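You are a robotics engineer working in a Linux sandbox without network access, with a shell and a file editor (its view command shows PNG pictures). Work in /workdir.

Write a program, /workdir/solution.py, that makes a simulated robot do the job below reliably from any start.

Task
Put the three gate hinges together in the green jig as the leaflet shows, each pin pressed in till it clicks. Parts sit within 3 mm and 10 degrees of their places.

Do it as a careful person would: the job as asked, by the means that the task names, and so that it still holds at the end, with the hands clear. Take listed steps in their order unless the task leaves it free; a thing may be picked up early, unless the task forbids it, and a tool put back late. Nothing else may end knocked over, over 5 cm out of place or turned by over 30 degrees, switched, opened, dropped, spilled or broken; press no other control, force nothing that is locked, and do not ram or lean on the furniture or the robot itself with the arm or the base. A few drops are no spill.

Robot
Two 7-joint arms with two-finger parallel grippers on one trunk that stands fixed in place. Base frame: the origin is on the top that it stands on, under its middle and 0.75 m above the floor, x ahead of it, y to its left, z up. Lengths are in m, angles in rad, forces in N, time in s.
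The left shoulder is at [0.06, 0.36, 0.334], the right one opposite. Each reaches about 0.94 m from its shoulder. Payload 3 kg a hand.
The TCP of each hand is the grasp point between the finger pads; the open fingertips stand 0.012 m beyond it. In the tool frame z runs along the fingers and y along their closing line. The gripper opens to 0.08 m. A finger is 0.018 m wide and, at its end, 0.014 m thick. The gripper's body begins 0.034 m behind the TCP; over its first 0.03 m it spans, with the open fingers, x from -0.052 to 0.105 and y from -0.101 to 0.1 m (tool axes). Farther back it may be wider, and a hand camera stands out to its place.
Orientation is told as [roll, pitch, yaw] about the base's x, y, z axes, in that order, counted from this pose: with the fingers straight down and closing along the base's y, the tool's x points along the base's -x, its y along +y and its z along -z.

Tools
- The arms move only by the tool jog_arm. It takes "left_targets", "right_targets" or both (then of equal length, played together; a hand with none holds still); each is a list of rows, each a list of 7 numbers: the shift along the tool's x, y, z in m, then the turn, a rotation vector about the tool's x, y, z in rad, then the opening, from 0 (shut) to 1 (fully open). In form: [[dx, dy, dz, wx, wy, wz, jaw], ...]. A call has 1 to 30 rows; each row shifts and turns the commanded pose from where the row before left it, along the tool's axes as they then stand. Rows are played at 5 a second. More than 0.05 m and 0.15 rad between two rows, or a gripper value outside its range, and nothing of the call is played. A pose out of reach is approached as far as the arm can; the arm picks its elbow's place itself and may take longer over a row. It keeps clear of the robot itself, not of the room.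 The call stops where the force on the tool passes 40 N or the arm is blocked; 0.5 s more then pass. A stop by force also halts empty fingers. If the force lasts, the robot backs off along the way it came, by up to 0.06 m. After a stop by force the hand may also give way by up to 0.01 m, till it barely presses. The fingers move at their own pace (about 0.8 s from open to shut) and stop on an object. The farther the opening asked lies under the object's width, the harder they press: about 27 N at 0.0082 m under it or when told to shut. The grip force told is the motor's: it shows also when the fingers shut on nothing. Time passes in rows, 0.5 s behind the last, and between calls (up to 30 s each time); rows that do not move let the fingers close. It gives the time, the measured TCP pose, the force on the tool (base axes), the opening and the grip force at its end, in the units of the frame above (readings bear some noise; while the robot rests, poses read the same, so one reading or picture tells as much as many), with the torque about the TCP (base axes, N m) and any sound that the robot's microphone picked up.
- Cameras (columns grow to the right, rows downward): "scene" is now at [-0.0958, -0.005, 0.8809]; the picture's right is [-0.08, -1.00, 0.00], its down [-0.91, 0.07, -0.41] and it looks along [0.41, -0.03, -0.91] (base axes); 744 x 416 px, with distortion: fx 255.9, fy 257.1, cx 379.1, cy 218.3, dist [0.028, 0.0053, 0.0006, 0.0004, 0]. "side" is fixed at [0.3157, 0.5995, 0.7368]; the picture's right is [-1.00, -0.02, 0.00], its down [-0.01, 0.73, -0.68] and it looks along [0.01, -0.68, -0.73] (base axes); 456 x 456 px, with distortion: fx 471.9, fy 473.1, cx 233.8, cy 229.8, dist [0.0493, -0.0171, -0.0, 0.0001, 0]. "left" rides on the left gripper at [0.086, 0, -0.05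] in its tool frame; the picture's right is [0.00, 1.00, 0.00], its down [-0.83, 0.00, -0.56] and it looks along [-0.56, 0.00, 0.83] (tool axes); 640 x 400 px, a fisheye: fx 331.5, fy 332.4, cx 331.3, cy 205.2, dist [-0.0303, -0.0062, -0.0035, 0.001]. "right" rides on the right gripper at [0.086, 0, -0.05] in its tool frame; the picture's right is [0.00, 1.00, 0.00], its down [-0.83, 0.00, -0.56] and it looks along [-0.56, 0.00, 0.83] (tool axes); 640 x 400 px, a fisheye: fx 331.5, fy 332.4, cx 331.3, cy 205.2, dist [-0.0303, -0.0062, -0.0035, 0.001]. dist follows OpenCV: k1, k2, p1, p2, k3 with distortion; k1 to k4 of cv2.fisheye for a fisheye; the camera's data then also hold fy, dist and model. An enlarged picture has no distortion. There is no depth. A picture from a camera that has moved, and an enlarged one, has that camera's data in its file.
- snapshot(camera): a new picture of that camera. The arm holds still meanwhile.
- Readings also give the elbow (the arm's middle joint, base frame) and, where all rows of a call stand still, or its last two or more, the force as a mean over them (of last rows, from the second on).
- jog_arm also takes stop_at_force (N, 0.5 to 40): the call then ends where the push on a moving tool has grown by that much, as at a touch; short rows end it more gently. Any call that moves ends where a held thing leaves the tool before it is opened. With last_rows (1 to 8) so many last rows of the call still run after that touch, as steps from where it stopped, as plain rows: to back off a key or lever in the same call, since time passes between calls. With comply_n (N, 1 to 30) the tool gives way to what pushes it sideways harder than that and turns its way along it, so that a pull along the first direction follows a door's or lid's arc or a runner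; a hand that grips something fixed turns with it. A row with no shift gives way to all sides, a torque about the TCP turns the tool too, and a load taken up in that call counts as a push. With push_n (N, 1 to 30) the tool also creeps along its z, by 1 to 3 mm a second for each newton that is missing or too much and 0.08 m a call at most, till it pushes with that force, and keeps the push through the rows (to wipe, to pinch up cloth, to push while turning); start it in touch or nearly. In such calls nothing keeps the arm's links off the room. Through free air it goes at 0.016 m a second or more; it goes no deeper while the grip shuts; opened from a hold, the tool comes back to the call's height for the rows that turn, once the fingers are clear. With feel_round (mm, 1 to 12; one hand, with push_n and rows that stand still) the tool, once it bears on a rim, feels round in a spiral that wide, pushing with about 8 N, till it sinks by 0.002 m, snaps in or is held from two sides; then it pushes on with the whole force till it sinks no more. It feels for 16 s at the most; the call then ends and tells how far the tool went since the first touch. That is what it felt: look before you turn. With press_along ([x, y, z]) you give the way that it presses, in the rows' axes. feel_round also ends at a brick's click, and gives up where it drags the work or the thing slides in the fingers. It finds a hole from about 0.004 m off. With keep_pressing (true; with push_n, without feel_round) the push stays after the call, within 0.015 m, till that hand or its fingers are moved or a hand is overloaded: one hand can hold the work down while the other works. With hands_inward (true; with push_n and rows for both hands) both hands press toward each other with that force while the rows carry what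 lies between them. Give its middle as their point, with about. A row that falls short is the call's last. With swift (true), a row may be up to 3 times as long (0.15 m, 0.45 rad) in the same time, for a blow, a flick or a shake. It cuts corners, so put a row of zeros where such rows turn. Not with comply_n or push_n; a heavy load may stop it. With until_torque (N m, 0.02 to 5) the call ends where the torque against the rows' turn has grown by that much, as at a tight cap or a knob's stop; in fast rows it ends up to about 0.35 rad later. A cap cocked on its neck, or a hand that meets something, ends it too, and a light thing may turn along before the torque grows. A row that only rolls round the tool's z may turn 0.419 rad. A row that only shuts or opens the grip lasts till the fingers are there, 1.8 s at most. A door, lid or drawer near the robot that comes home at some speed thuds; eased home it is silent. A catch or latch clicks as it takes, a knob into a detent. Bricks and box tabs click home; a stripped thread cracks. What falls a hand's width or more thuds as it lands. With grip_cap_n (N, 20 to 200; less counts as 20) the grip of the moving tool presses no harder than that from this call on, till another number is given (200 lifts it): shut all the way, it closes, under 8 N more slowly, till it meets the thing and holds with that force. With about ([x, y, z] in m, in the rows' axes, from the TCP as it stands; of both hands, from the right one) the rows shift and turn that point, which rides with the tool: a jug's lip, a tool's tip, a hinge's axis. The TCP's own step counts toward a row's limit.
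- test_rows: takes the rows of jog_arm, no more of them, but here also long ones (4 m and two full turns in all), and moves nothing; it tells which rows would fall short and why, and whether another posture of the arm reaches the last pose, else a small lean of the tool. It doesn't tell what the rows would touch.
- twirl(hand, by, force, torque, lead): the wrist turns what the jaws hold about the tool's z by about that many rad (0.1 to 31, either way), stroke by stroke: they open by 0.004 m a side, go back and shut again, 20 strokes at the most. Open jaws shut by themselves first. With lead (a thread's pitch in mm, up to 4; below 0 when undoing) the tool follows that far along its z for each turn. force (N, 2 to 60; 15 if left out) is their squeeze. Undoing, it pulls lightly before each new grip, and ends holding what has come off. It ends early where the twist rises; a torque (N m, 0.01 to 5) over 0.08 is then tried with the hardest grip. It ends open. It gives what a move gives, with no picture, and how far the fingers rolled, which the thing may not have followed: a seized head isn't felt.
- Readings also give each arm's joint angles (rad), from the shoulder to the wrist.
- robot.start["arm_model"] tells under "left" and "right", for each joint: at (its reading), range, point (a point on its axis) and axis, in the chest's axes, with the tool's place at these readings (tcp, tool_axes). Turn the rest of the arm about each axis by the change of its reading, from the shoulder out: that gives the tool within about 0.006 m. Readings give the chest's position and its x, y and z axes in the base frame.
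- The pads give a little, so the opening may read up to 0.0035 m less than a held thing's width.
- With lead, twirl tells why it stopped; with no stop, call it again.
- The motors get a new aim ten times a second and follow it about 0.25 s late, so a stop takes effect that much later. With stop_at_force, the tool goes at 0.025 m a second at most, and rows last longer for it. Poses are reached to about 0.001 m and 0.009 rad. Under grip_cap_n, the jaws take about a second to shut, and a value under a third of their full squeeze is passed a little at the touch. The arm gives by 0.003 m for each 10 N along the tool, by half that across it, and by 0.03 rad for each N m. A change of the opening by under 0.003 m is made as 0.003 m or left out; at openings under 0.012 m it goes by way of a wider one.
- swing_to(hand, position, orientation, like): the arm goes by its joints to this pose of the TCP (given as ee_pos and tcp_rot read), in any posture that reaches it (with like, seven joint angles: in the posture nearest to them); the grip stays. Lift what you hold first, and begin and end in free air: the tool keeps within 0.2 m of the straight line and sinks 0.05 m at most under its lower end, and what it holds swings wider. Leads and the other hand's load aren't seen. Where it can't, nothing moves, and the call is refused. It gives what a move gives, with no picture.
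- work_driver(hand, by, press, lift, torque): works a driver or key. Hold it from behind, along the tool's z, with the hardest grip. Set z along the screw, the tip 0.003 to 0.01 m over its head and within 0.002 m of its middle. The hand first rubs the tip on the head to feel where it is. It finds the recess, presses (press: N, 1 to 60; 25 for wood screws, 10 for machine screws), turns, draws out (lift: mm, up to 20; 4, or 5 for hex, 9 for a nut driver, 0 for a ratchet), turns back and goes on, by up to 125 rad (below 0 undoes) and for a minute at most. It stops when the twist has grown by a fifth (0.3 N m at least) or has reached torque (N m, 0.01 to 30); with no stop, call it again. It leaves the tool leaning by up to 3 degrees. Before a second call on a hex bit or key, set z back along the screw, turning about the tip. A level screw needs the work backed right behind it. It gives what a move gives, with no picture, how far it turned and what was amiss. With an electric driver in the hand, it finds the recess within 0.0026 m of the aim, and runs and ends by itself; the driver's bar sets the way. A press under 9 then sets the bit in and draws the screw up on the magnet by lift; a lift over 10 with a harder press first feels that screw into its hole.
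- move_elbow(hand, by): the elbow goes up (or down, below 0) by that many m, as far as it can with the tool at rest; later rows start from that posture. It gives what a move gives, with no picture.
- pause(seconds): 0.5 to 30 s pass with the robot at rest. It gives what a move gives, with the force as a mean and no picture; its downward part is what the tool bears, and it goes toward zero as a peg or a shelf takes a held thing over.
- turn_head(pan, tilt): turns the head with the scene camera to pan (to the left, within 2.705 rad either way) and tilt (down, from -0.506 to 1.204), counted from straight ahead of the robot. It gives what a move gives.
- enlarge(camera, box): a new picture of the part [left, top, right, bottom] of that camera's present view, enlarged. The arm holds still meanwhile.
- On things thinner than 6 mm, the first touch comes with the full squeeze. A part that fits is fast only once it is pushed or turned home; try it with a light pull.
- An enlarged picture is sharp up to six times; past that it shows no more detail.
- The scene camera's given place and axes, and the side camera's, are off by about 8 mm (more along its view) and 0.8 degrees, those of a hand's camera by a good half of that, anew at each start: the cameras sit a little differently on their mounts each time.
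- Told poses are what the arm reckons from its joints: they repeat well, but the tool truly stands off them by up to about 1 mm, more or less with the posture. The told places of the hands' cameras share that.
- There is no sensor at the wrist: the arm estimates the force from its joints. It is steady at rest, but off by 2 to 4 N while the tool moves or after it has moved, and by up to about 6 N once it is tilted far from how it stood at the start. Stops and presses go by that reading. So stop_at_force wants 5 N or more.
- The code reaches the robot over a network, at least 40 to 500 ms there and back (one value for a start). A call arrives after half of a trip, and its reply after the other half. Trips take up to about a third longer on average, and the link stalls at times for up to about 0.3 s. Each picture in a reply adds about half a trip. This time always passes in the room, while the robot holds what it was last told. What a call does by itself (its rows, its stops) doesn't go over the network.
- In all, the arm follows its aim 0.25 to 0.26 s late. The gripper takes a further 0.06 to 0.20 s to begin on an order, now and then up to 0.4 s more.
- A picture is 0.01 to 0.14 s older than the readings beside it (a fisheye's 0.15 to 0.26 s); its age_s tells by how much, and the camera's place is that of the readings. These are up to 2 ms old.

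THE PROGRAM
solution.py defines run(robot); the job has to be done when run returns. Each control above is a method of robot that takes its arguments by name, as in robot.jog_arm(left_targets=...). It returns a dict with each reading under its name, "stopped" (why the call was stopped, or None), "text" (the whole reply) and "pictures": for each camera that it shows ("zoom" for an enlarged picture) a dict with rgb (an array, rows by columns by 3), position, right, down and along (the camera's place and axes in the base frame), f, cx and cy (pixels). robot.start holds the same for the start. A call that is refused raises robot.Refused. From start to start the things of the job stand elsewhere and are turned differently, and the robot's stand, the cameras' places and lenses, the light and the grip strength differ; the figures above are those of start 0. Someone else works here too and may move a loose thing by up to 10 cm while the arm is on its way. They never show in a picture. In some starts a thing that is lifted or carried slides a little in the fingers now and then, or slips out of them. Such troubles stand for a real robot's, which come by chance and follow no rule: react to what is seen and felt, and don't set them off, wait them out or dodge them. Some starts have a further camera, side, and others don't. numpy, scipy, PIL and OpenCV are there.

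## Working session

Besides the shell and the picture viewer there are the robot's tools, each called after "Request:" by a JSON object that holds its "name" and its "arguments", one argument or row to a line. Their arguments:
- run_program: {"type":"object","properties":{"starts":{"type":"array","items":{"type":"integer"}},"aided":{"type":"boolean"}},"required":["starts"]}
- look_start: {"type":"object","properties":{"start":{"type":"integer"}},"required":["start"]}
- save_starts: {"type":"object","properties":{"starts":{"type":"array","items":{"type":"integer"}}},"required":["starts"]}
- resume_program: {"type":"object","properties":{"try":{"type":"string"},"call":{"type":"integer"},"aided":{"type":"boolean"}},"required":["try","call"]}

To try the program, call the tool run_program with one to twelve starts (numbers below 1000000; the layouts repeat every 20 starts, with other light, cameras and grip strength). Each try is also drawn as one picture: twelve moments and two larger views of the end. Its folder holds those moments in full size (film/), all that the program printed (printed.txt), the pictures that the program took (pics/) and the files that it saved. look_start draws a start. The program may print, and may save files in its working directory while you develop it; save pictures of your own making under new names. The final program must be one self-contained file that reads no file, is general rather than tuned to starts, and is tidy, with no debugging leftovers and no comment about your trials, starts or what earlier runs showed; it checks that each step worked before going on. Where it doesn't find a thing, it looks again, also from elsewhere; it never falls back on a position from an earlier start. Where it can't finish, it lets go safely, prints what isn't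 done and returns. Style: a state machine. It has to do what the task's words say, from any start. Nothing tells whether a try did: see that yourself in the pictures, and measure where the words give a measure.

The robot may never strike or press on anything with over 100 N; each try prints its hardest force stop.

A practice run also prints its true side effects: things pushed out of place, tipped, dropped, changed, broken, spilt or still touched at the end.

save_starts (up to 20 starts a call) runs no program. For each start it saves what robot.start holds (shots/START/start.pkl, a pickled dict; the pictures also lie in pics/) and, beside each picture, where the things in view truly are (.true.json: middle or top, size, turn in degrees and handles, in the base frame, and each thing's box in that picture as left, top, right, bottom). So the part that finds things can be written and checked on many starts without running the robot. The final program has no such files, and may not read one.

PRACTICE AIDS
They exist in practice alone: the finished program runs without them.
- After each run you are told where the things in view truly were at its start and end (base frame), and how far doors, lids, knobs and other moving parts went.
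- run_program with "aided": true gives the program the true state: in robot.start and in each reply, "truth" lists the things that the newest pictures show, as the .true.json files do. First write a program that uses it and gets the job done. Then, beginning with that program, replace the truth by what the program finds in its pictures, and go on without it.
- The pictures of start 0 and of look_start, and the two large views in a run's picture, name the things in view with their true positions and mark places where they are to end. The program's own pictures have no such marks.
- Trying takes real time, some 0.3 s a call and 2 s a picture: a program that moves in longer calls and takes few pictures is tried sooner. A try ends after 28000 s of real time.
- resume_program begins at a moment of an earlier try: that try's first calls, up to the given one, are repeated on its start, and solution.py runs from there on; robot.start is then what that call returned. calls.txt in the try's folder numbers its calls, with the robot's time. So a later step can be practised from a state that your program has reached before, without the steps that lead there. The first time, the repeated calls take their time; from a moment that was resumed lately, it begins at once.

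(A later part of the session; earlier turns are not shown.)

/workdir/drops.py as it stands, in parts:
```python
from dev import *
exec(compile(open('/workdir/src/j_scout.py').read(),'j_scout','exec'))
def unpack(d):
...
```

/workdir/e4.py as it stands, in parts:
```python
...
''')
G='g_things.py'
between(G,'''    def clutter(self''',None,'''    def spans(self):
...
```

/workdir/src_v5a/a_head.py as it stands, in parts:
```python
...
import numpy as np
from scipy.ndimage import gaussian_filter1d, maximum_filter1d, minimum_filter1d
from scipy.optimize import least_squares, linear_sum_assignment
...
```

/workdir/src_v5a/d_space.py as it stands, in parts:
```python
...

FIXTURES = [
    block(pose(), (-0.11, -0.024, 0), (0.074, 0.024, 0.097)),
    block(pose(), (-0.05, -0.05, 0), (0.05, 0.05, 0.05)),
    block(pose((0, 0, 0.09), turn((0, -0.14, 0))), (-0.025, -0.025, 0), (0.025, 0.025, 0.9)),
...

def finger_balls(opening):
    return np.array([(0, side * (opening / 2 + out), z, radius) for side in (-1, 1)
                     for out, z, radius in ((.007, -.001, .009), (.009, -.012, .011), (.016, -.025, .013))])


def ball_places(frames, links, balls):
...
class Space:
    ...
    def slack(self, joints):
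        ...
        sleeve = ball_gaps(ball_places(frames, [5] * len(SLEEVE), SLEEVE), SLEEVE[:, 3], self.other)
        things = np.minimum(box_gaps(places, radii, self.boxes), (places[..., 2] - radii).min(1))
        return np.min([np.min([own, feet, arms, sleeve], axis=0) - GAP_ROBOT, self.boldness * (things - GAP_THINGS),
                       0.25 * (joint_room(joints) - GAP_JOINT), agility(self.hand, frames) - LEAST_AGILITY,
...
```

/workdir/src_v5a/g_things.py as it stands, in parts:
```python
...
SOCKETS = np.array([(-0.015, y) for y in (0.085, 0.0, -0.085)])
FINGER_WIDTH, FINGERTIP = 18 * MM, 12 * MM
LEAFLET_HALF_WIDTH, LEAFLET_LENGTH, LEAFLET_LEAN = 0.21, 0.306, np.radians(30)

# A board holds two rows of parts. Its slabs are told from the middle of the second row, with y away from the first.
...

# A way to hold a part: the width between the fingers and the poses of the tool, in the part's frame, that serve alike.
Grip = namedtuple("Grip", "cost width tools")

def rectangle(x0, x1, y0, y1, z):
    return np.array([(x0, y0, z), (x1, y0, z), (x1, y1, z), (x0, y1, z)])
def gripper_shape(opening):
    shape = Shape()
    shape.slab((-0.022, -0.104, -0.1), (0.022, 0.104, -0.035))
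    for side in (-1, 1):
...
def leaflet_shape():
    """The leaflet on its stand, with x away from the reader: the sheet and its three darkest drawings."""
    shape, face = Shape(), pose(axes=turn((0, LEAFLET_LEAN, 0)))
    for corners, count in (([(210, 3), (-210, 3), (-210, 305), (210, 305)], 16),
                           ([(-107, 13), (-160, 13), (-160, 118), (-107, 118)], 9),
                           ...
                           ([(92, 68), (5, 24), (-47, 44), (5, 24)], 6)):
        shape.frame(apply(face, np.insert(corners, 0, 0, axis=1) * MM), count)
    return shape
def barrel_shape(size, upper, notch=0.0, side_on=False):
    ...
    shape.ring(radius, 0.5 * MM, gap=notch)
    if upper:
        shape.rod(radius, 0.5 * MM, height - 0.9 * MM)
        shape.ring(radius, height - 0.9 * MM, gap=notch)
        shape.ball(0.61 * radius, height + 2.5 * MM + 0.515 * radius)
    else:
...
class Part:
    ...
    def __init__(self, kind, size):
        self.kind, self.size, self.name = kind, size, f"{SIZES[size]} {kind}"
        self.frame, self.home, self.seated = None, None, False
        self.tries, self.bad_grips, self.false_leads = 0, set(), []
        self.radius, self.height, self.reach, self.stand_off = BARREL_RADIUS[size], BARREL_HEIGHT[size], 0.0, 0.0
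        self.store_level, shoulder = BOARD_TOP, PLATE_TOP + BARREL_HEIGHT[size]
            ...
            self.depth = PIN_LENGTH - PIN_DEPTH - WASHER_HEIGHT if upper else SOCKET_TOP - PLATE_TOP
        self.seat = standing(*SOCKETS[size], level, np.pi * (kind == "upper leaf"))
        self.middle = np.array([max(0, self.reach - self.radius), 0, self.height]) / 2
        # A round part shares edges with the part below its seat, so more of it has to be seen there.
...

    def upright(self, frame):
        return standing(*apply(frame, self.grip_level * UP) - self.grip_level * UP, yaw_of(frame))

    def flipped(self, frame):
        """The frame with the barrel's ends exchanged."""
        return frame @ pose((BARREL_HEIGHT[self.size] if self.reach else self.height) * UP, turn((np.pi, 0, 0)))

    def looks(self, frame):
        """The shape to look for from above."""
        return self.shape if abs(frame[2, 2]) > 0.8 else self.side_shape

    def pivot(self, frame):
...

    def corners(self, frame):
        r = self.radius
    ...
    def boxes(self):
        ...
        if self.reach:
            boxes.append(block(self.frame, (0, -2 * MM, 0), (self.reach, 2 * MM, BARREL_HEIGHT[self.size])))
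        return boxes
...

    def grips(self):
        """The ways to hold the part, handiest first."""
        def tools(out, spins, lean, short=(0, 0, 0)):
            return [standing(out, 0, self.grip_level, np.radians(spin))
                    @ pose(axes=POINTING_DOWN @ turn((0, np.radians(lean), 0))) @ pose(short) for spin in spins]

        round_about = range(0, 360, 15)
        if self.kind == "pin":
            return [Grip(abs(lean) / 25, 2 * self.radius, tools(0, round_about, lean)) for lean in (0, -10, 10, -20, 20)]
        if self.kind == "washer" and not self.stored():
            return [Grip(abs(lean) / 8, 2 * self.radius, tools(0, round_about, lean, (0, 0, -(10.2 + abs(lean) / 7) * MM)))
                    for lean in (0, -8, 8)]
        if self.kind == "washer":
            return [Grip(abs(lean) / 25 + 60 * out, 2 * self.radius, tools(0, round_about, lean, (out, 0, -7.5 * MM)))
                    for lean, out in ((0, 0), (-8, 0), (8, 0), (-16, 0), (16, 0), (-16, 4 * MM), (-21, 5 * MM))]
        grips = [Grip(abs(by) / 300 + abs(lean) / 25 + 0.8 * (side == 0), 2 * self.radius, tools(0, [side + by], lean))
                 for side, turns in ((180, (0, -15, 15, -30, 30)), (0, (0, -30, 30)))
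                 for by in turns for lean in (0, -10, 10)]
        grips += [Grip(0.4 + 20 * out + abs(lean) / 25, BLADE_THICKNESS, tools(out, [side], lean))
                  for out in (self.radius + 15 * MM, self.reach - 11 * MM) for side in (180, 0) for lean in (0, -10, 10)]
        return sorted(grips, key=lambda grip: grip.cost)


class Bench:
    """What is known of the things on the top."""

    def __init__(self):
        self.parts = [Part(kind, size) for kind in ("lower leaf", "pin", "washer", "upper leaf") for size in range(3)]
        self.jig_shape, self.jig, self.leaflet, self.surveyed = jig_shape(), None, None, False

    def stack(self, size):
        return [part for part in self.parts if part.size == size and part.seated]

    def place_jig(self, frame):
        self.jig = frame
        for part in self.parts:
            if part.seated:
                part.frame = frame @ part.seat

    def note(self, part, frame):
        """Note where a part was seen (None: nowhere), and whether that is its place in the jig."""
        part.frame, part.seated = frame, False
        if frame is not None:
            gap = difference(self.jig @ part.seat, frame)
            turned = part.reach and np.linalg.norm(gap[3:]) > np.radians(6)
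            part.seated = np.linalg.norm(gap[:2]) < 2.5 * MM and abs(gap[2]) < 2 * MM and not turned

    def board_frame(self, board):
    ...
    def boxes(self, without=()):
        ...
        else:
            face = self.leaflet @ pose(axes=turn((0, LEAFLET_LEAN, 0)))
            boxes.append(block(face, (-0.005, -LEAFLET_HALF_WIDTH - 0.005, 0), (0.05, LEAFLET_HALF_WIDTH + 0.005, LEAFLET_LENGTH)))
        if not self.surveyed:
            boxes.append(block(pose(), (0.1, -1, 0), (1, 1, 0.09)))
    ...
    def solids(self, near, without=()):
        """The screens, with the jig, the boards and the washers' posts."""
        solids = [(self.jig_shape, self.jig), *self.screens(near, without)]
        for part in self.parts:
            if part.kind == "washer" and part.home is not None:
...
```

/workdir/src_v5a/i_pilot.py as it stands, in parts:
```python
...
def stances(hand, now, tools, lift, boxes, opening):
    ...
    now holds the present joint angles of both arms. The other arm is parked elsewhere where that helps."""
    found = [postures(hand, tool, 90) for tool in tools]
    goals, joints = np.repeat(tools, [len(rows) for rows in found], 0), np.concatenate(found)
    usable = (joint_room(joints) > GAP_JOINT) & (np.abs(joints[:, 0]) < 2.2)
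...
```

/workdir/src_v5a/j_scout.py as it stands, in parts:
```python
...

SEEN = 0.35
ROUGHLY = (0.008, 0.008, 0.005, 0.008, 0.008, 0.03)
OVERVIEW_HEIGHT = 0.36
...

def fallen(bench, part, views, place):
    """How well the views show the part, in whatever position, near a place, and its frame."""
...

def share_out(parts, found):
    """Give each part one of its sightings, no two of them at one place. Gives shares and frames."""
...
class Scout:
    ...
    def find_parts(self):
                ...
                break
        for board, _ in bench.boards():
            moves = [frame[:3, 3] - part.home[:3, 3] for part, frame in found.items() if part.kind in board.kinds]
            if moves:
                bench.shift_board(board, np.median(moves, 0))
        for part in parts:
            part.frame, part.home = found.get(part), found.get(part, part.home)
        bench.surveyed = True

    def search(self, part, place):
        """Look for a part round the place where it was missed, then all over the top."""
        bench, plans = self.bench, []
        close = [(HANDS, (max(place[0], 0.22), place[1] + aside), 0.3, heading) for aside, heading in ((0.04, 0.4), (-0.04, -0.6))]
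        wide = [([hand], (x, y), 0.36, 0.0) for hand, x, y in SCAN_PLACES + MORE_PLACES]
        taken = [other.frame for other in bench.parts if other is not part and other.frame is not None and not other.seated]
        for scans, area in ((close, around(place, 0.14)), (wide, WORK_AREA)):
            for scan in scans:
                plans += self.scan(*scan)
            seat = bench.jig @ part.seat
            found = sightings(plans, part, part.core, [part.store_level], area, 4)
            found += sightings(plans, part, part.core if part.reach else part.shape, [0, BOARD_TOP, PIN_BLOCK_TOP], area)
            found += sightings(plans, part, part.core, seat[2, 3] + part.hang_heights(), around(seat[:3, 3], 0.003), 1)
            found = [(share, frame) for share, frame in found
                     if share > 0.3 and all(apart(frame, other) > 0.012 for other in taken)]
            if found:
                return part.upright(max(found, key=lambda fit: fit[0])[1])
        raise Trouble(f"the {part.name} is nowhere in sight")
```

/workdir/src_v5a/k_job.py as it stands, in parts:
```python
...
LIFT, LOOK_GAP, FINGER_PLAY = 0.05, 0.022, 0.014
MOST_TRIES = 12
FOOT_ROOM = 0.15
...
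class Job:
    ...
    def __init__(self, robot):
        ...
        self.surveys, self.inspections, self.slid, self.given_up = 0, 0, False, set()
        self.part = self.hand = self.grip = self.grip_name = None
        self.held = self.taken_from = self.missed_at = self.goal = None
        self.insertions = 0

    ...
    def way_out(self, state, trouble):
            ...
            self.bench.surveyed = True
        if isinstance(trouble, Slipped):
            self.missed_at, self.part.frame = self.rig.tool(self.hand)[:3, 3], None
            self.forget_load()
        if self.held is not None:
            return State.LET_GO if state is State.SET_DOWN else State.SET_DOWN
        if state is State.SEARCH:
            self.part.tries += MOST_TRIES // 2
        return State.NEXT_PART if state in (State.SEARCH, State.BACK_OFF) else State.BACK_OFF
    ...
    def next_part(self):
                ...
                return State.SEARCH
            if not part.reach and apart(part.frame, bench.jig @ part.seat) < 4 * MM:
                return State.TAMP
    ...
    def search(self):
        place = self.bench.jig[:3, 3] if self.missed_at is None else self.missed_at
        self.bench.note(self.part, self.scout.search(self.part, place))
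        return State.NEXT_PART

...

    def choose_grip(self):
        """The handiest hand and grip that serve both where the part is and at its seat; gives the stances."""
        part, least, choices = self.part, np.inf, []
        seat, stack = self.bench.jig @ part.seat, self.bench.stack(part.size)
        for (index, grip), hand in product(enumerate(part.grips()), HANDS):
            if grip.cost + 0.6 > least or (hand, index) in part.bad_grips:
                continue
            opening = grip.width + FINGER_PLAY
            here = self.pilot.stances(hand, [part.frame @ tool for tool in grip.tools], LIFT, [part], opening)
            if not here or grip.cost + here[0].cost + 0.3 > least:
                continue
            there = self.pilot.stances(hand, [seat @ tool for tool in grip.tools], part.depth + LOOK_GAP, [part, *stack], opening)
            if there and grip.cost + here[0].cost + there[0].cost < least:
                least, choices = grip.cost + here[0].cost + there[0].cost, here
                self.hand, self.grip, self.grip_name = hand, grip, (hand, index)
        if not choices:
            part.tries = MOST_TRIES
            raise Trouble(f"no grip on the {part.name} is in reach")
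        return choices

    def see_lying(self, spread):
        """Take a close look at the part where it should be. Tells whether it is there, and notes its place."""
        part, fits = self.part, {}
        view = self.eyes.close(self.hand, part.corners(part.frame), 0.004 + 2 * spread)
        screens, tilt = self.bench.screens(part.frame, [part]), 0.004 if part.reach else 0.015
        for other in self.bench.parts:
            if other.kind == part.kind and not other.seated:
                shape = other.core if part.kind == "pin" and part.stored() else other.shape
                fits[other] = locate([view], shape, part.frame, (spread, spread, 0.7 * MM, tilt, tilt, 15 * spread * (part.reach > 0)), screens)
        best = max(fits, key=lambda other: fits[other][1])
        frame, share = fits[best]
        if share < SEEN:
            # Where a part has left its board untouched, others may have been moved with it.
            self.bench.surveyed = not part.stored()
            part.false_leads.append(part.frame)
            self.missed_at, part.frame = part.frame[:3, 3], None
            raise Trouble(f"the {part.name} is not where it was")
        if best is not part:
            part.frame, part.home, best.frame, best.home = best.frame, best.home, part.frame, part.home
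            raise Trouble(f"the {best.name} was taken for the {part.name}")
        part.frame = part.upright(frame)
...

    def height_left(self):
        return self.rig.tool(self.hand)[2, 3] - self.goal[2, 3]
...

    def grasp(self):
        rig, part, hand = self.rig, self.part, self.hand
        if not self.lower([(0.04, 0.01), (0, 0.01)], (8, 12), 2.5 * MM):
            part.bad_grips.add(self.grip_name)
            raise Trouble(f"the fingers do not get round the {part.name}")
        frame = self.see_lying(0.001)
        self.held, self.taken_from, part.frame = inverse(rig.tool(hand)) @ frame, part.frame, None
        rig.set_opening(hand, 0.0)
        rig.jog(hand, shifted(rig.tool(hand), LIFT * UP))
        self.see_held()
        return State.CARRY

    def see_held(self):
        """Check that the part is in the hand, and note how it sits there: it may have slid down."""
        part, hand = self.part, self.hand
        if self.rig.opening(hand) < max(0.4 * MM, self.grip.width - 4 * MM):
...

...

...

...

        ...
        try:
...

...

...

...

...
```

```bash
cd /workdir && cat > src/i_regrip.py <<'EOF'


# ---------------------------------------------------------------- grips on parts that are not on their boards

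LOOSE_PLAY = 8 * MM
SPARE_AREA = np.array([(0.2, -0.42), (0.54, 0.38)])


class Relief:
    """How high the things stand round a part, that part included."""

    def __init__(self, bench, part):
        places = grid(apply(part.frame, part.middle)[:2] + np.array([[-0.09], [0.09]]), MM)
        self.corner, self.points = places[0, 0, :2], part.points(part.frame)
        self.heights = np.full(places.shape[:2], self.points[:, 2].min())
        solids = [(shape, apply(inverse(frame), places), frame[2, :3]) for shape, frame in bench.solids(part.frame)]
        for level, (shape, local, up) in product(np.arange(self.points[:, 2].min(), 0.15, MM), solids):
            self.heights[shape.holds(local + level * up)] = level

    def setback(self, tool, grip):
        """How far the tool has to stay back for its open fingers to come straight down; None if too far."""
        fingers = np.array([(x, side * ((grip.width + LOOSE_PLAY) / 2 / MM + out), z)
                            for z, thickness in ((12, 14), (0, 16), (-12, 20), (-25, 29))
                            for x, out, side in product(range(-9, 10, 3), np.linspace(-1, thickness, 6), (-1, 1))]) * MM
        setbacks = np.arange(0, grip.spare, 0.5 * MM)
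        places = apply(tool, fingers) - np.multiply.outer(setbacks, tool[:3, 2])[:, None]
        cells = np.clip((places[..., :2] - self.corner) / MM + 0.5, 0, len(self.heights) - 2).astype(int)
        clear = (places[..., 2] > self.heights[cells[..., 0], cells[..., 1]]).all(1)
        clear &= apply(inverse(tool), self.points)[:, 2].min() + setbacks > 4 * MM - PALM
        return setbacks[clear][0] if clear.any() else None


def spare_places(bench, part, count=6):
    """Places on the bare top with the most room round them."""
    places, found = grid(SPARE_AREA, 0.02).reshape(-1, 3), []
    room = box_gaps(places[:, None] + np.outer((0, 0.1, 0.2), UP), 0.0, bench.boxes([part]))
    for i in np.argsort(-room):
        if room[i] > 0.02 + part.reach / 2 and all(np.linalg.norm(places[i] - other) > 0.09 for other in found):
            found.append(places[i])
    return found[:count]


def loose_grips(bench, part):
    """The grips that get at a part where it lies: those that suit its seat, and those to set it down better."""
    relief, places, grips = Relief(bench, part), spare_places(bench, part), []
    rests = [(cost, [part.resting(about_z(yaw) @ axes, place) for place in places for yaw in np.arange(12) * np.pi / 6])
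             for cost, axes in part.stable_axes() if places]

    def slant(tool):
        return np.pi - lean_of(tool)

    for grip, odd in [(grip, False) for grip in part.grips()] + [(grip, True) for grip in part.odd_grips() if rests]:
        fits = [(tool, relief.setback(part.frame @ tool, grip)) for tool in grip.tools if slant(part.frame @ tool) < 1]
        fits = [(tool @ pose(-setback * UP), setback) for tool, setback in fits if setback is not None]
        if not fits:
            continue
        tools, setbacks = zip(*fits)
        grip = grip._replace(tools=tools, cost=grip.cost + (setbacks[0] / grip.spare) ** 4)
        if not odd:
            grips.append(grip)
        grips += [grip._replace(cost=grip.cost + cost + slant(part.frame @ tools[0]) ** 2 + slant(frames[0] @ tools[0]), rests=frames)
                  for cost, frames in rests if odd and slant(frames[0] @ tools[0]) < 1.4]
    return sorted(grips, key=lambda grip: grip.cost)
EOF
cat > /tmp/e1.py <<'EOF'
from ed import *
# ---- space
sub('d_space.py','''FIXTURES = [
''','''FIXTURES = [
    block(pose(), (-2, -2, -1), (2, 2, 0)),
''')
sub('d_space.py','''        things = np.minimum(box_gaps(places, radii, self.boxes), (places[..., 2] - radii).min(1))
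''','''        things = box_gaps(places, radii, self.boxes)
''')
sub('d_space.py','''def finger_balls(opening):
    return''','''def finger_balls(opening):
    """Balls that cover the fingers; none without an opening."""
    if opening is None:
        return np.zeros((0, 4))
    return''')
sub('i_pilot.py','''    found = [postures(hand, tool, 90) for tool in tools]
''','''    body = BALLS[BALL_LINK == 8]
    gaps = box_gaps(np.array([apply(tool, body[:, :3]) for tool in tools]), body[:, 3], FIXTURES + boxes)
    found = [postures(hand, tool, 90) if gap > GAP_THINGS + LEAST_SLACK else np.zeros((0, 7)) for tool, gap in zip(tools, gaps)]
''')
# ---- things
G='g_things.py'
sub(G,'FINGER_WIDTH, FINGERTIP = 18 * MM, 12 * MM','FINGER_WIDTH, FINGERTIP, PALM = 18 * MM, 12 * MM, 34 * MM')
between(G,'# A way to hold a part','def rectangle','''# A way to hold a part: the width between the fingers, the poses of the tool (in the part's frame) that serve alike,
# how far the tool may stay short of them and, where it does not suit the seat, frames to set the part down in.
Grip = namedtuple("Grip", "cost width tools spare rests", defaults=(8 * MM, None))


''')
sub(G,'''    if upper:
        shape.rod(radius, 0.5 * MM, height - 0.9 * MM)
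''','''    if upper:
        shape.rod(radius, 0.5 * MM, height - 0.9 * MM, bore=PIN_RADIUS[size] + MM)
        shape.rod(radius, PIN_LENGTH - PIN_DEPTH, height - 0.9 * MM, outlined=False)
''')
sub(G,'''        self.frame, self.home, self.seated = None, None, False
        self.tries, self.bad_grips, self.false_leads = 0, set(), []
''','''        self.frame, self.home, self.lost_at, self.seated = None, None, None, False
        self.tries, self.bad_grips, self.false_leads = 0, [], []
''')
sub(G,'''    def upright(self, frame):
        return standing(*apply(frame, self.grip_level * UP) - self.grip_level * UP, yaw_of(frame))

    def flipped(self, frame):
        """The frame with the barrel's ends exchanged."""
        return frame @ pose((BARREL_HEIGHT[self.size] if self.reach else self.height) * UP, turn((np.pi, 0, 0)))

    def looks(self, frame):
        """The shape to look for from above."""
        return self.shape if abs(frame[2, 2]) > 0.8 else self.side_shape
''','''    def lose(self, frame):
        self.frame, self.lost_at, self.seated = None, frame, False

    def upright(self, frame):
        """The frame set upright, if it nearly is."""
        if lean_of(frame) > 0.06:
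            return frame
        return standing(*apply(frame, self.grip_level * UP) - self.grip_level * UP, yaw_of(frame))

    def flipped(self, frame):
        """The frame with the barrel's ends exchanged."""
        return frame @ pose(self.length * UP, turn((np.pi, 0, 0)))

    def plainest(self, frame):
        """Of the frames in which a round part looks the same, the one with z upward and y level."""
        if not self.reach:
            frame = self.flipped(frame) if frame[2, 2] < 0 else frame
            frame = frame @ standing(0, 0, 0, np.arctan2(frame[2, 1], frame[2, 0]))
        return self.upright(frame)

    def looks(self, frame):
        """The shape to look for from above."""
        if self.kind == "pin" and self.at_home(frame):
            return self.core
        return self.shape if abs(frame[2, 2]) > 0.8 else self.side_shape
''')
sub(G,'''        self.seat = standing(*SOCKETS[size], level, np.pi * (kind == "upper leaf"))
''','''        self.length = BARREL_HEIGHT[size] if self.reach else self.height
        self.seat = standing(*SOCKETS[size], level, np.pi * (kind == "upper leaf"))
''')
sub(G,'''    def corners(self, frame):''','''    def stable_axes(self):
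        """The ways to set the part down on the bare top, each with the cost of what is then left to do."""
        if self.reach:
            slope = turn((0, np.arctan2(self.radius - BLADE_THICKNESS / 2, self.reach), 0))
            return [(2, np.eye(3))] + [(6, slope @ turn((side * np.pi / 2, 0, 0))) for side in (-1, 1)]
        lying = [(6, turn((0, -np.pi / 2, 0)))] if self.kind == "pin" else []
        return [(2, np.eye(3)), (2, turn((np.pi, 0, 0)))] + lying

    def corners(self, frame):''')
sub(G,"(self.reach, 2 * MM, BARREL_HEIGHT[self.size])","(self.reach, 2 * MM, self.length)")
between(G,'    def grips(self):','class Bench','''    def grips(self):
        """The ways to hold the part from above, as its seat needs it; handiest first."""
        def tools(out, spins, lean, short=(0, 0, 0)):
            return [tool_down((out, 0, self.grip_level), *np.radians((spin, lean))) @ pose(short) for spin in spins]

        round_about, width = range(0, 360, 15), 2 * self.radius
        if self.kind == "pin":
            return [Grip(abs(lean) / 25, width, tools(0, round_about, lean)) for lean in (0, -10, 10, -20, 20)]
        if self.kind == "washer":
            return [Grip(abs(lean) / 25 + 60 * out, width, tools(0, round_about, lean, (out, 0, -7.5 * MM)), 4 * MM)
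                    for lean, out in ((0, 0), (-8, 0), (8, 0), (-16, 0), (16, 0), (-16, 4 * MM), (-21, 5 * MM))]
        grips = [Grip(abs(by) / 300 + abs(lean) / 25 + 0.8 * (side == 0), width, tools(0, [side + by], lean))
                 for side, turns in ((180, (0, -15, 15, -30, 30)), (0, (0, -30, 30)))
                 for by in turns for lean in (0, -10, 10)]
        grips += [Grip(0.4 + 20 * out + abs(lean) / 25, BLADE_THICKNESS, tools(out, [side], lean))
                  for out in (self.radius + 15 * MM, self.reach - 11 * MM) for side in (180, 0) for lean in (0, -10, 10)]
        return sorted(grips, key=lambda grip: grip.cost)

    def odd_grips(self):
        """The ways to hold the part from any side: across its barrel, by its blade's faces or by its ends."""
        levels = (8 * MM, self.length / 2, self.length - 8 * MM) if self.kind != "washer" else (self.length / 2,)
        turns = (0, 15, 30, 45, 55, 60, 65) if self.reach else (0, 15, 30, 60, 90)
        spins = np.radians(sorted({side + sign * by for side, sign, by in product((0, 180), (-1, 1), turns)}))
        holds = [(0, spin, 2 * self.radius) for spin in spins]
        holds += [(self.reach / 2, spin, BLADE_THICKNESS) for spin in (0, np.pi) if self.reach]
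        # The corner of a leaning pad reaches farther than its middle.
        grips = [Grip(0.0, width, [tool_down((out, 0, level), spin, lean)], (11 + 4.5 * abs(np.sin(2 * lean))) * MM)
                 for (out, spin, width), level, lean in product(holds, levels, np.radians(range(0, 360, 5)))]
        place = (self.reach and self.radius + 10 * MM, 0, self.length / 2)
        return grips + [Grip(0.5, self.length, [pose(place, about_z(spin) @ turn((side * np.pi / 2, 0, 0)))], 10 * MM)
                        for spin, side in product(np.radians(range(0, 360, 10)), (-1, 1))]

    def mistrust(self, hand, grip):
        """The added cost of a grip that is like those which have failed."""
        gaps = [difference(tool, grip.tools[0]) / ((0.015,) * 3 + (0.3,) * 3) for side, tool in self.bad_grips if side == hand]
        return sum(4 * np.exp(-gap @ gap) for gap in gaps)


''')
sub(G,'''            face = self.leaflet @ pose(axes=turn((0, LEAFLET_LEAN, 0)))
            boxes.append(block(face, (-0.005, -LEAFLET_HALF_WIDTH - 0.005, 0), (0.05, LEAFLET_HALF_WIDTH + 0.005, LEAFLET_LENGTH)))
''','''            boxes.append(block(self.leaflet @ LEAFLET_FACE, *LEAFLET_SLAB + np.outer((-5, 5), (MM, MM, 0))))
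''')
sub(G,'''LEAFLET_HALF_WIDTH, LEAFLET_LENGTH, LEAFLET_LEAN = 0.21, 0.306, np.radians(30)
''','''LEAFLET_FACE, LEAFLET_SLAB = pose(axes=turn((0, np.radians(30), 0))), np.array([(0, -0.21, 0), (0.045, 0.21, 0.306)])
''')
sub(G,'''    shape, face = Shape(), pose(axes=turn((0, LEAFLET_LEAN, 0)))
''','''    shape = Shape()
''')
sub(G,"apply(face, np.insert","apply(LEAFLET_FACE, np.insert")
sub(G,'''        """The screens, with the jig, the boards and the washers' posts."""
        solids = [(self.jig_shape, self.jig), *self.screens(near, without)]
''','''        """The screens, with the jig, the leaflet, the boards and the washers' posts."""
        solids = [(self.jig_shape, self.jig), (solid(LEAFLET_SLAB), self.leaflet @ LEAFLET_FACE), *self.screens(near, without)]
''')
sub(G,'''        """Note where a part was seen (None: nowhere), and whether that is its place in the jig."""
        part.frame, part.seated = frame, False
        if frame is not None:
            gap = difference(self.jig @ part.seat, frame)
            turned = part.reach and np.linalg.norm(gap[3:]) > np.radians(6)
            part.seated = np.linalg.norm(gap[:2]) < 2.5 * MM and abs(gap[2]) < 2 * MM and not turned
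''','''        """Note where a part was seen, and whether that is its place in the jig."""
        gap = difference(self.jig @ part.seat, frame)
        turned = np.linalg.norm(gap[3:]) > 0.105 if part.reach else lean_of(frame) > 0.2
        part.frame, part.seated = frame, np.linalg.norm(gap[:2]) < 2.5 * MM and abs(gap[2]) < 2 * MM and not turned
''')
# ---- scout
S='j_scout.py'
between(S,'def fallen(','def share_out','''def right_way_round(views, part, frame):
    """The frame of a lower leaf or the flipped one: its ends differ only by the mouth of the bore."""
    def evidence(way):
        top = apply(way, part.length * UP)
        facing = [view for view in views if unit(view.camera[:3, 3] - top) @ way[:3, 2] > 0.15]
        spreads = (0.4 * MM,) * 3 + (0.02,) * 3
        return locate(facing, with_mouth(Shape(), part.size), way, spreads, pivot=pose(top))[1] - 0.33 if facing else 0.0

    return max(frame, part.flipped(frame), key=evidence) if part.kind == "lower leaf" else frame


def fallen(bench, part, views, place):
    """How well the views show the part near a place, lying in whatever way, and its frame."""
    def fit(seed):
        shape, screens = part.looks(seed), bench.screens(seed, [part])
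        frame, _ = locate(views, shape, seed, (2 * MM, 2 * MM, 4 * MM, 0.1, 0.1, 0.08), screens, part.pivot(seed), 1.2 * MM)
        doubts = sum(apart(part.pivot(frame), part.pivot(lead)) < 4 * MM for lead in part.false_leads)
        return weakest_share(views, shape, frame, screens) * bench.has_room(part, frame) - 0.05 * doubts, frame

    def best(fits, count):
        return sorted(fits, key=lambda each: -each[0])[:count]

    fits = [fit(seed) for seed in (part.lost_at, part.home) if seed is not None and apart(seed, pose(place)) < 0.06]
    if not any(share > PLAINLY for share, _ in fits):
        plans, rests = [Plan(view, (2.2 if part.reach else 1.2) * MM) for view in views], part.rests()
        for plan in plans:
            plan.percent[:, plan.within(bench.spans())] = 0
        for shape in dict.fromkeys([part.shape, part.side_shape]):
            alike = [rest for rest in rests if part.looks(rest) is shape]
            fits += [fit(seed) for _, seed in sweep(plans, shape, alike, around(place, 0.04), 24)]
        for count in (3, 1):
            fits += [fit(way @ pose(by * MM * UP)) for _, frame in best(fits, count)
                     for way in [frame] + [part.flipped(frame)] * (part.reach > 0) for by in (-15, -6, 0, 6, 15)]
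    share, frame = best(fits + [(0.0, pose(place))], 1)[0]
    return share, part.plainest(right_way_round(views, part, frame))


''')
sub(S,'SEEN = 0.35\n','SEEN, PLAINLY, BARELY = 0.35, 0.4, 0.27\n')
EOF
python3 /tmp/e1.py 2>&1 || PYTHONPATH=. python3 /tmp/e1.py
cat > t76.py <<'EOF'
from drops import *
import sys
cv2.setNumThreads(1)
k=int(sys.argv[1]); only=sys.argv[2:]; out={}
for f in files()[k::2]:
    d=case(f,False); p=d['part']; x=d['true']; b=d['bench']
    if x is None or d['name']=='9:04' or only and d['name'] not in only: continue
    d=case(f); p=d['part']; b=d['bench']; rng=np.random.default_rng(1); place=np.r_[x['centre'][:2]+rng.uniform(-.02,.02,2),.02]
    views=[zoomed(s,place) for s in d['scans']]; t0=time.time()
    q,fr=fallen(b,p,views,place); err=np.linalg.norm(centre(p,fr)-x['centre'])*1e3
    out[d['name']]=(f,q,fr,err); 
    if not only: pickle.dump(out,open('/tmp/fits%d.pkl'%k,'wb'))
    print(d['name'],p.name,'t%d/%.0f %.0fs q%.2f e%.1f'%(x['tilt'],np.degrees(lean_of(fr)),time.time()-t0,q,err),'<<<<' if err>3.5 else '',flush=True)
EOF
export OMP_NUM_THREADS=1; (python3 t76.py 0 > o1.txt 2>&1 &) ; (python3 t76.py 1 > o2.txt 2>&1 &); sleep 120; cat o1.txt o2.txt
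```

```text
Traceback (most recent call last):
  File "/workdir/t76.py", line 10, in <module>
    q,fr=fallen(b,p,views,place); err=np.linalg.norm(centre(p,fr)-x['centre'])*1e3
         ~~~~~~^^^^^^^^^^^^^^^^^
  File "j_scout", line 59, in fallen
TypeError: can't multiply sequence by non-int of type 'numpy.bool'
1:04 medium pin t90/90 9s q0.34 e2.3 
1:07 medium washer t0/11 7s q0.34 e1.0 
Traceback (most recent call last):
  File "/workdir/t76.py", line 10, in <module>
    q,fr=fallen(b,p,views,place); err=np.linalg.norm(centre(p,fr)-x['centre'])*1e3
         ~~~~~~^^^^^^^^^^^^^^^^^
  File "j_scout", line 59, in fallen
TypeError: can't multiply sequence by non-int of type 'numpy.bool'
```

```bash
cd /workdir && cat > /tmp/e2.py <<'EOF'
from ed import *
S='j_scout.py'
sub(S,"for way in [frame] + [part.flipped(frame)] * (part.reach > 0) for by","for way in (frame, part.flipped(frame)) for by")
between(S,'        for board, _ in bench.boards():\n            moves','','''        for board, _ in bench.boards():
            moves = [frame[:3, 3] - part.home[:3, 3] for part, frame in found.items() if part.kind in board.kinds]
            if len(moves) >= 3:
                bench.shift_board(board, np.median(moves, 0))
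        for part in parts:
            if part not in found:
                part.lose(part.lost_at if part.frame is None else part.frame)
            elif part.home is None or apart(found[part], part.home) < 0.01:
                part.frame = part.home = found[part]
            else:
                part.frame = found[part]
        bench.surveyed = True

    def changes(self, count=8):
        """The places where the top shows most edges that the survey did not show and no known part explains."""
        grain = 2 * MM
        places = grid(WORK_AREA, grain)
        spans = self.bench.spans() + [part.points(part.home) for part in self.bench.parts if not part.reach and part.home is not None]
        news, sight = np.zeros((2, *places.shape[:2]), np.float32)
        for hand, before in self.overview:
            try:
                old, new = Plan(before, grain), Plan(self.view_from(hand, [before.tool]), grain)
            except Trouble:
                continue
            gain = new.percent[(..., *new.cells(places))] - maximum_filter(old.percent, (1, 3, 3))[(..., *old.cells(places))]
            open_to_view = old.shows(places) & new.shows(places) & ~new.within(spans, 6 * MM)[new.cells(places)]
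            news += open_to_view * np.maximum(gain.max(0) - 15, 0)
            sight += open_to_view
        news = cv2.GaussianBlur(news / (sight + 0.5), (0, 0), 0.012 / grain)
        peaks = news == maximum_filter(news, int(0.06 / grain))
        return places[peaks][np.argsort(-news[peaks])[:count]]

    def look_for(self, part, place):
        """Look at a place from three sides; gives how well the part shows there, and its frame."""
        views, place = [], np.r_[place[:2], 0.02]
        for ahead, aside in ((0, 0.08), (0, -0.08), (-0.06, 0)):
            try:
                hand = self.hover(HANDS, (np.clip(place[0], 0.26, 0.42) + ahead, place[1] + aside), 0.27, 4 * aside)
            except Trouble:
                continue
            views.append(self.eyes.close(hand, place, 0.085))
        return fallen(self.bench, part, views, place) if views else (0.0, None)

    def search(self, part):
        """Look for a part where it was lost, then wherever the top has changed; gives its frame."""
        for hand in HANDS:
            self.rig.set_opening(hand, FULL_OPENING)
        fits = [(0.0, None) if part.lost_at is None else self.look_for(part, apply(part.lost_at, part.middle))]
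        for place in self.changes() if fits[0][0] < PLAINLY else []:
            fits.append(self.look_for(part, place))
            if max(share for share, _ in fits) > max(BARELY, PLAINLY - 0.03 * len(fits)):
                break
        share, frame = max(fits, key=lambda fit: fit[0])
        if share < 0.2:
            self.bench.surveyed = False
            raise Trouble(f"the {part.name} is nowhere in sight")
        return frame
''')
sub('a_head.py','gaussian_filter1d, maximum_filter1d','gaussian_filter1d, maximum_filter, maximum_filter1d')
K='k_job.py'
sub(K,'MOST_TRIES = 12','MOST_TRIES = 20')
sub(K,'''        self.part = self.hand = self.grip = self.grip_name = None
        self.held = self.taken_from = self.missed_at = self.goal = None
''','''        self.part = self.hand = self.grip = self.held = self.taken_from = self.goal = None
''')
sub(K,'''        if isinstance(trouble, Slipped):
            self.missed_at, self.part.frame = self.rig.tool(self.hand)[:3, 3], None
            self.forget_load()
''','''        if isinstance(trouble, Slipped) and self.held is not None:
            if not self.part.at_home(self.taken_from):
                self.blame_grip()
            self.part.lose(self.rig.tool(self.hand) @ self.held)
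            self.forget_load()
''')
sub(K,"self.part.tries += MOST_TRIES // 2","self.part.tries += MOST_TRIES // 3")
sub(K,"if not part.reach and apart(part.frame, bench.jig @ part.seat) < 4 * MM:","if not part.reach and apart(part.frame, bench.jig @ part.seat) < 4 * MM and lean_of(part.frame) < 0.3:")
sub(K,'''        place = self.bench.jig[:3, 3] if self.missed_at is None else self.missed_at
        self.bench.note(self.part, self.scout.search(self.part, place))
''','''        self.bench.note(self.part, self.scout.search(self.part))
''')
between(K,'    def choose_grip','    def height_left','''    def choose_grip(self):
        """The handiest hand and grip that serve both where the part is and where it goes next; gives the stances."""
        bench, part, least, choices = self.bench, self.part, np.inf, []
        for grip, hand in product(part.grips() if part.stored() else loose_grips(bench, part), HANDS):
            cost = grip.cost + part.mistrust(hand, grip)
            if cost + 0.6 > least:
                continue
            opening = grip.width + FINGER_PLAY if part.stored() else None
            here = self.pilot.stances(hand, [part.frame @ tool for tool in grip.tools], LIFT, [part], opening)
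            if not here or cost + here[0].cost + 0.3 > least:
                continue
            if grip.rests:
                there = self.pilot.stances(hand, [rest @ grip.tools[0] for rest in grip.rests], LIFT, [part], None)
            else:
                there = self.pilot.stances(hand, [bench.jig @ part.seat @ tool for tool in grip.tools], part.depth + LOOK_GAP,
                                           [part, *bench.stack(part.size)], grip.width + FINGER_PLAY)
            if there and cost + here[0].cost + there[0].cost < least:
                least, choices, self.hand, self.grip = cost + here[0].cost + there[0].cost, here, hand, grip
        if not choices:
            part.tries += MOST_TRIES // 3
            part.lose(part.frame)
            raise Trouble(f"no grip on the {part.name} is in reach")
        return choices

    def blame_grip(self):
        self.part.bad_grips.append((self.hand, self.grip.tools[0]))

    def see_lying(self, spread):
        """Take a close look at the part where it should be; notes its place and gives its frame as seen."""
        bench, part = self.bench, self.part
        view = self.eyes.close(self.hand, part.corners(part.frame), 0.004 + 2 * spread)
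        screens = bench.screens(part.frame, [part])
        if part.stored():
            tilt = 0.004 if part.reach else 0.015
            spreads, pivot = (spread, spread, 0.7 * MM, tilt, tilt, 15 * spread * (part.reach > 0)), None
            shapes = {other: other.shape if other.reach else other.core
                      for other in bench.parts if other.kind == part.kind and other.stored()}
        else:
            spreads, pivot = np.array([1.5, 1.5, 0.5, 15, 15, 15]) * spread, part.pivot(part.frame)
            shapes = {part: part.looks(part.frame)}
        fits = {other: locate([view], shape, part.frame, spreads, screens, pivot) for other, shape in shapes.items()}
        best = max(fits, key=lambda other: fits[other][1])
        frame, share = fits[best]
        if share < (SEEN if part.stored() else BARELY):
            # Where a part has left its board untouched, others may have been moved with it.
            bench.surveyed = not part.stored()
            part.false_leads.append(part.frame)
            part.lose(part.frame)
            self.blame_grip()
            raise Trouble(f"the {part.name} is not where it was")
        if best is not part:
            part.frame, part.home, best.frame, best.home = best.frame, best.home, part.frame, part.home
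            raise Trouble(f"the {best.name} was taken for the {part.name}")
        if not part.stored() and right_way_round([view], part, frame) is not frame:
            part.frame = part.upright(part.flipped(frame))
            raise Trouble(f"the {part.name} lies the other way round")
        part.frame = part.upright(frame)
        return frame

    def approach(self):
        part = self.part
        choices = self.choose_grip()
        self.rig.set_opening(self.hand, self.grip.width + (FINGER_PLAY if part.stored() else LOOSE_PLAY))
        try:
            hold = inverse(part.frame) @ self.pilot.take_up(choices).tool
        except Trouble:
            self.blame_grip()
            raise
        self.see_lying(0.002)
        self.goal = part.frame @ hold
        return State.GRASP

''')
between(K,'    def grasp','    def forget_load','''    def grasp(self):
        rig, part, hand = self.rig, self.part, self.hand
        # Round a loose part the fingers creep on to what it lies on, for the deepest hold.
        stages = [(0, 0.01)] if part.stored() else [(0.02, 0.01), (5 * MM, 4 * MM), (-2 * MM, MM)]
        if not self.lower([(0.04, 0.01), *stages], (8, 12), 2.5 * MM):
            self.blame_grip()
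            raise Trouble(f"the fingers do not get round the {part.name}")
        frame = part.frame if self.grip.rests else self.see_lying(0.001)
        self.held, self.taken_from, part.frame = inverse(rig.tool(hand)) @ frame, part.frame, None
        rig.set_opening(hand, 0.0)
        rig.jog(hand, shifted(rig.tool(hand), LIFT * UP))
        self.see_held(2.5 if self.grip.rests else 1.0)
        return State.SET_DOWN if self.grip.rests else State.CARRY

    def see_held(self, doubt=1.0):
        """Check that the part is in the hand, and note how it sits there: it may have slid down."""
        part, hand = self.part, self.hand
        if self.rig.opening(hand) < max(0.4 * MM, self.grip.width - 4 * MM):
            raise Slipped(f"the {part.name} is not in the hand")
        spreads = doubt * np.array([1.2 * MM, MM, 1.5 * MM, 0.015, 0.05, 0.06 * (part.reach > 0 or doubt > 1)])
        sags = np.arange(5) * 4 * MM
        for _ in range(3):
            view = self.eyes.close(hand, part.corners(self.rig.tool(hand) @ self.held))
            before = view.tool @ self.held
            fits = [locate([view], part.shape, shifted(before, -sag * UP), spreads, pivot=view.tool) for sag in sags]
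            frame, share = fits[np.argmax([share for _, share in fits] - 6 * sags)]
            self.held = inverse(view.tool) @ frame
            if np.abs(part.corners(frame) - part.corners(before)).max() < 2 * MM:
                break
        self.pilot.load[hand] = part.balls(self.held)
        if share < 0.3:
            raise Trouble(f"the {part.name} does not sit in the hand as it should")

''')
sub(K,'''    def bring_over(self, frames, lift, without):
        """Carry the part to lift above one of the frames; gives that frame."""
        tools = [frame @ inverse(self.held) for frame in frames]
        return self.pilot.take_up(self.pilot.stances(self.hand, tools, lift, without, self.grip.width + 0.01)).tool @ self.held
''','''    def bring_over(self, frames, lift, without, opening=None):
        """Carry the part to lift above one of the frames; gives that frame."""
        tools = [frame @ inverse(self.held) for frame in frames]
        try:
            return self.pilot.take_up(self.pilot.stances(self.hand, tools, lift, without, opening)).tool @ self.held
        except Trouble as trouble:
            if not isinstance(trouble, Slipped):
                self.blame_grip()
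            raise
''')
between(K,'''        try:
            spin = inverse(seat)''','''        self.see_held()
        seat = self.see_seat()''','''        spin = inverse(seat) @ self.bring_over([seat @ standing(0, 0, 0, yaw) for yaw in spins],
                                               part.depth + LOOK_GAP, bench.stack(part.size), self.grip.width + 0.01)
''')
between(K,'''        bench.note(part, bench.jig @ inverse(jig) @ max(fits''','''            print(f"The {part.name} does''','''        if fits:
            bench.note(part, bench.jig @ inverse(jig) @ max(fits, key=lambda fit: fit[1])[0])
        else:
            part.lose(seat)
        if not part.seated:
''')
between(K,'    def set_down','    def back_off','''    def set_down(self):
        """Bring the held part over a spare place if its grip does not suit its seat, else to where it was."""
        rig, hand, rests = self.rig, self.hand, self.grip.rests
        rig.jog(hand, shifted(rig.tool(hand), 0.03 * UP))
        frame = self.bring_over(rests or [self.taken_from], LIFT, [] if rests else self.bench.stack(self.part.size))
        self.see_held(2.0)
        rig.jog(hand, shifted(frame @ inverse(self.held), LIFT * UP), stop_at_force=12)
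        return State.LET_GO

    def let_go(self):
        """Lower the held part till it rests; where it then is has to be seen anew."""
        part, held, tool = self.part, self.held, self.rig.tool(self.hand)
        self.goal = shifted(tool, -part.points(tool @ held)[:, 2].min() * UP)
        self.forget_load()
        try:
            self.lower([(0.03, 0.008), (0.005, 0.003), (-3 * MM, 1.5 * MM)], (8,), 0.0)
        finally:
            part.lose(self.rig.tool(self.hand) @ held)
        return State.BACK_OFF

''')
EOF
PYTHONPATH=. python3 /tmp/e2.py; grep -n "missed_at\|grip_name\|bad_grips" src/*.py harness*.py offsim.py
export OMP_NUM_THREADS=1; (python3 t76.py 0 > o1.txt 2>&1 &) ; (python3 t76.py 1 > o2.txt 2>&1 &); sleep 560; cat o1.txt o2.txt
```

```text
src/g_things.py:151:        self.tries, self.bad_grips, self.false_leads = 0, [], []
src/g_things.py:298:        gaps = [difference(tool, grip.tools[0]) / ((0.015,) * 3 + (0.3,) * 3) for side, tool in self.bad_grips if side == hand]
src/k_job.py:167:        self.part.bad_grips.append((self.hand, self.grip.tools[0]))
harness2.py:31:    c=_cg(self); print('# grip',self.grip_name,'cost %.2f slack %.0f'%(self.grip.cost+c[0].cost,c[0].slack*1e3)); return c
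offsim.py:52:            if c[0].slack<.006 or job.grip.cost>.9: out.append('%s:%s%d s%.0f'%(tag,job.hand[0],job.grip_name[1],c[0].slack*1e3))
offsim.py:55:            out.append('%s:!%s'%(tag,str(e)[:28])); p.bad_grips.add(job.grip_name); p.frame=p.home; job.forget_load()
1:01 medium lower leaf t0/0 37s q0.60 e0.9 
1:05 large pin t112/68 13s q0.38 e1.5 
1:09 small upper leaf t90/90 47s q0.33 e1.4 
1:11 large upper leaf t90/90 44s q0.28 e1.2 
10:06 small washer t180/7 10s q0.46 e1.1 
10:09 small upper leaf t90/175 42s q0.15 e30.3 <<<<
12:01 medium lower leaf t90/90 33s q0.55 e0.5 
12:04 medium pin t90/88 11s q0.28 e43.0 <<<<
12:07 medium washer t180/0 8s q0.46 e1.8 
12:09 small upper leaf t81/81 40s q0.48 e1.0 
12:11 large upper leaf t79/78 42s q0.48 e1.1 
2:03 small pin t90/17 13s q0.23 e23.0 <<<<
2:06 small washer t52/52 10s q0.61 e1.5 
2:09 small upper leaf t0/0 42s q0.54 e0.6 
2:11 large upper leaf t90/89 42s q0.44 e1.7 
4:03 small pin t0/0 14s q0.33 e1.4 
4:06 small washer t0/11 10s q0.34 e0.8 
5:00 small lower leaf t90/91 36s q0.37 e2.1 
5:04 medium pin t73/73 11s q0.40 e0.6 
5:07 medium washer t0/0 8s q0.42 e0.6 
1:04 medium pin t90/89 12s q0.31 e1.4 
1:07 medium washer t0/11 10s q0.40 e0.7 
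1:10 medium upper leaf t90/90 46s q0.38 e1.5 
10:03 small pin t104/76 13s q0.27 e0.8 
10:07 medium washer t0/8 12s q0.33 e1.3 
10:11 large upper leaf t0/0 43s q0.41 e0.8 
12:03 small pin t0/0 14s q0.38 e1.4 
12:06 small washer t0/4 10s q0.47 e1.1 
12:08 large washer t0/4 10s q0.41 e1.1 
12:10 medium upper leaf t0/0 41s q0.49 e1.7 
2:02 large lower leaf t0/0 32s q0.46 e2.5 
2:05 large pin t90/89 11s q0.35 e1.1 
2:08 large washer t180/0 9s q0.56 e1.0 
2:10 medium upper leaf t0/0 39s q0.58 e0.7 
4:02 large lower leaf t0/0 37s q0.54 e1.0 
4:05 large pin t0/0 13s q0.43 e0.2 
5:03 small pin t90/89 12s q0.36 e2.0 
5:06 small washer t0/11 10s q0.36 e0.8 
5:08 large washer t0/4 9s q0.52 e0.4 
5:10 medium upper leaf t105/105 43s q0.33 e2.7 
7:00 small lower leaf t0/0 37s q0.46 e1.3 
```

```bash
cd /workdir && sleep 60; tail -n 3 o1.txt o2.txt; cat > t77.py <<'EOF'
from drops import *
import sys
F={**pickle.load(open('/tmp/fits0.pkl','rb')),**pickle.load(open('/tmp/fits1.pkl','rb'))}; ims=[]
for n in sys.argv[1:]:
    f,q,fr,e=F[n]; d=case(f); p=d['part']; x=d['true']; place=np.r_[x['centre'][:2],.01]
    views=[zoomed(s,place,.06) for s in d['scans']]; print(n,x['centre'],centre(p,fr))
    ims+=[views[0].image,views[-1].image,draw(views[1],[(p.looks(fr),fr)])]
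sheet(ims,3,400)
EOF
python3 t77.py 12:04 2:03 10:09
```

```text
==> o1.txt <==
7:03 small pin t110/90 11s q0.28 e10.2 <<<<
9:02 large lower leaf t90/90 36s q0.44 e1.3 
9:05 large pin t90/90 11s q0.32 e1.3 

==> o2.txt <==
5:08 large washer t0/4 9s q0.52 e0.4 
5:10 medium upper leaf t105/105 43s q0.33 e2.7 
7:00 small lower leaf t0/0 37s q0.46 e1.3 
12:04 [0.325, -0.181, 0.007] [ 0.346 -0.144  0.004]
2:03 [0.229, -0.099, 0.006] [ 0.231 -0.085  0.024]
10:09 [0.352, 0.154, 0.018] [0.38  0.155 0.029]
```

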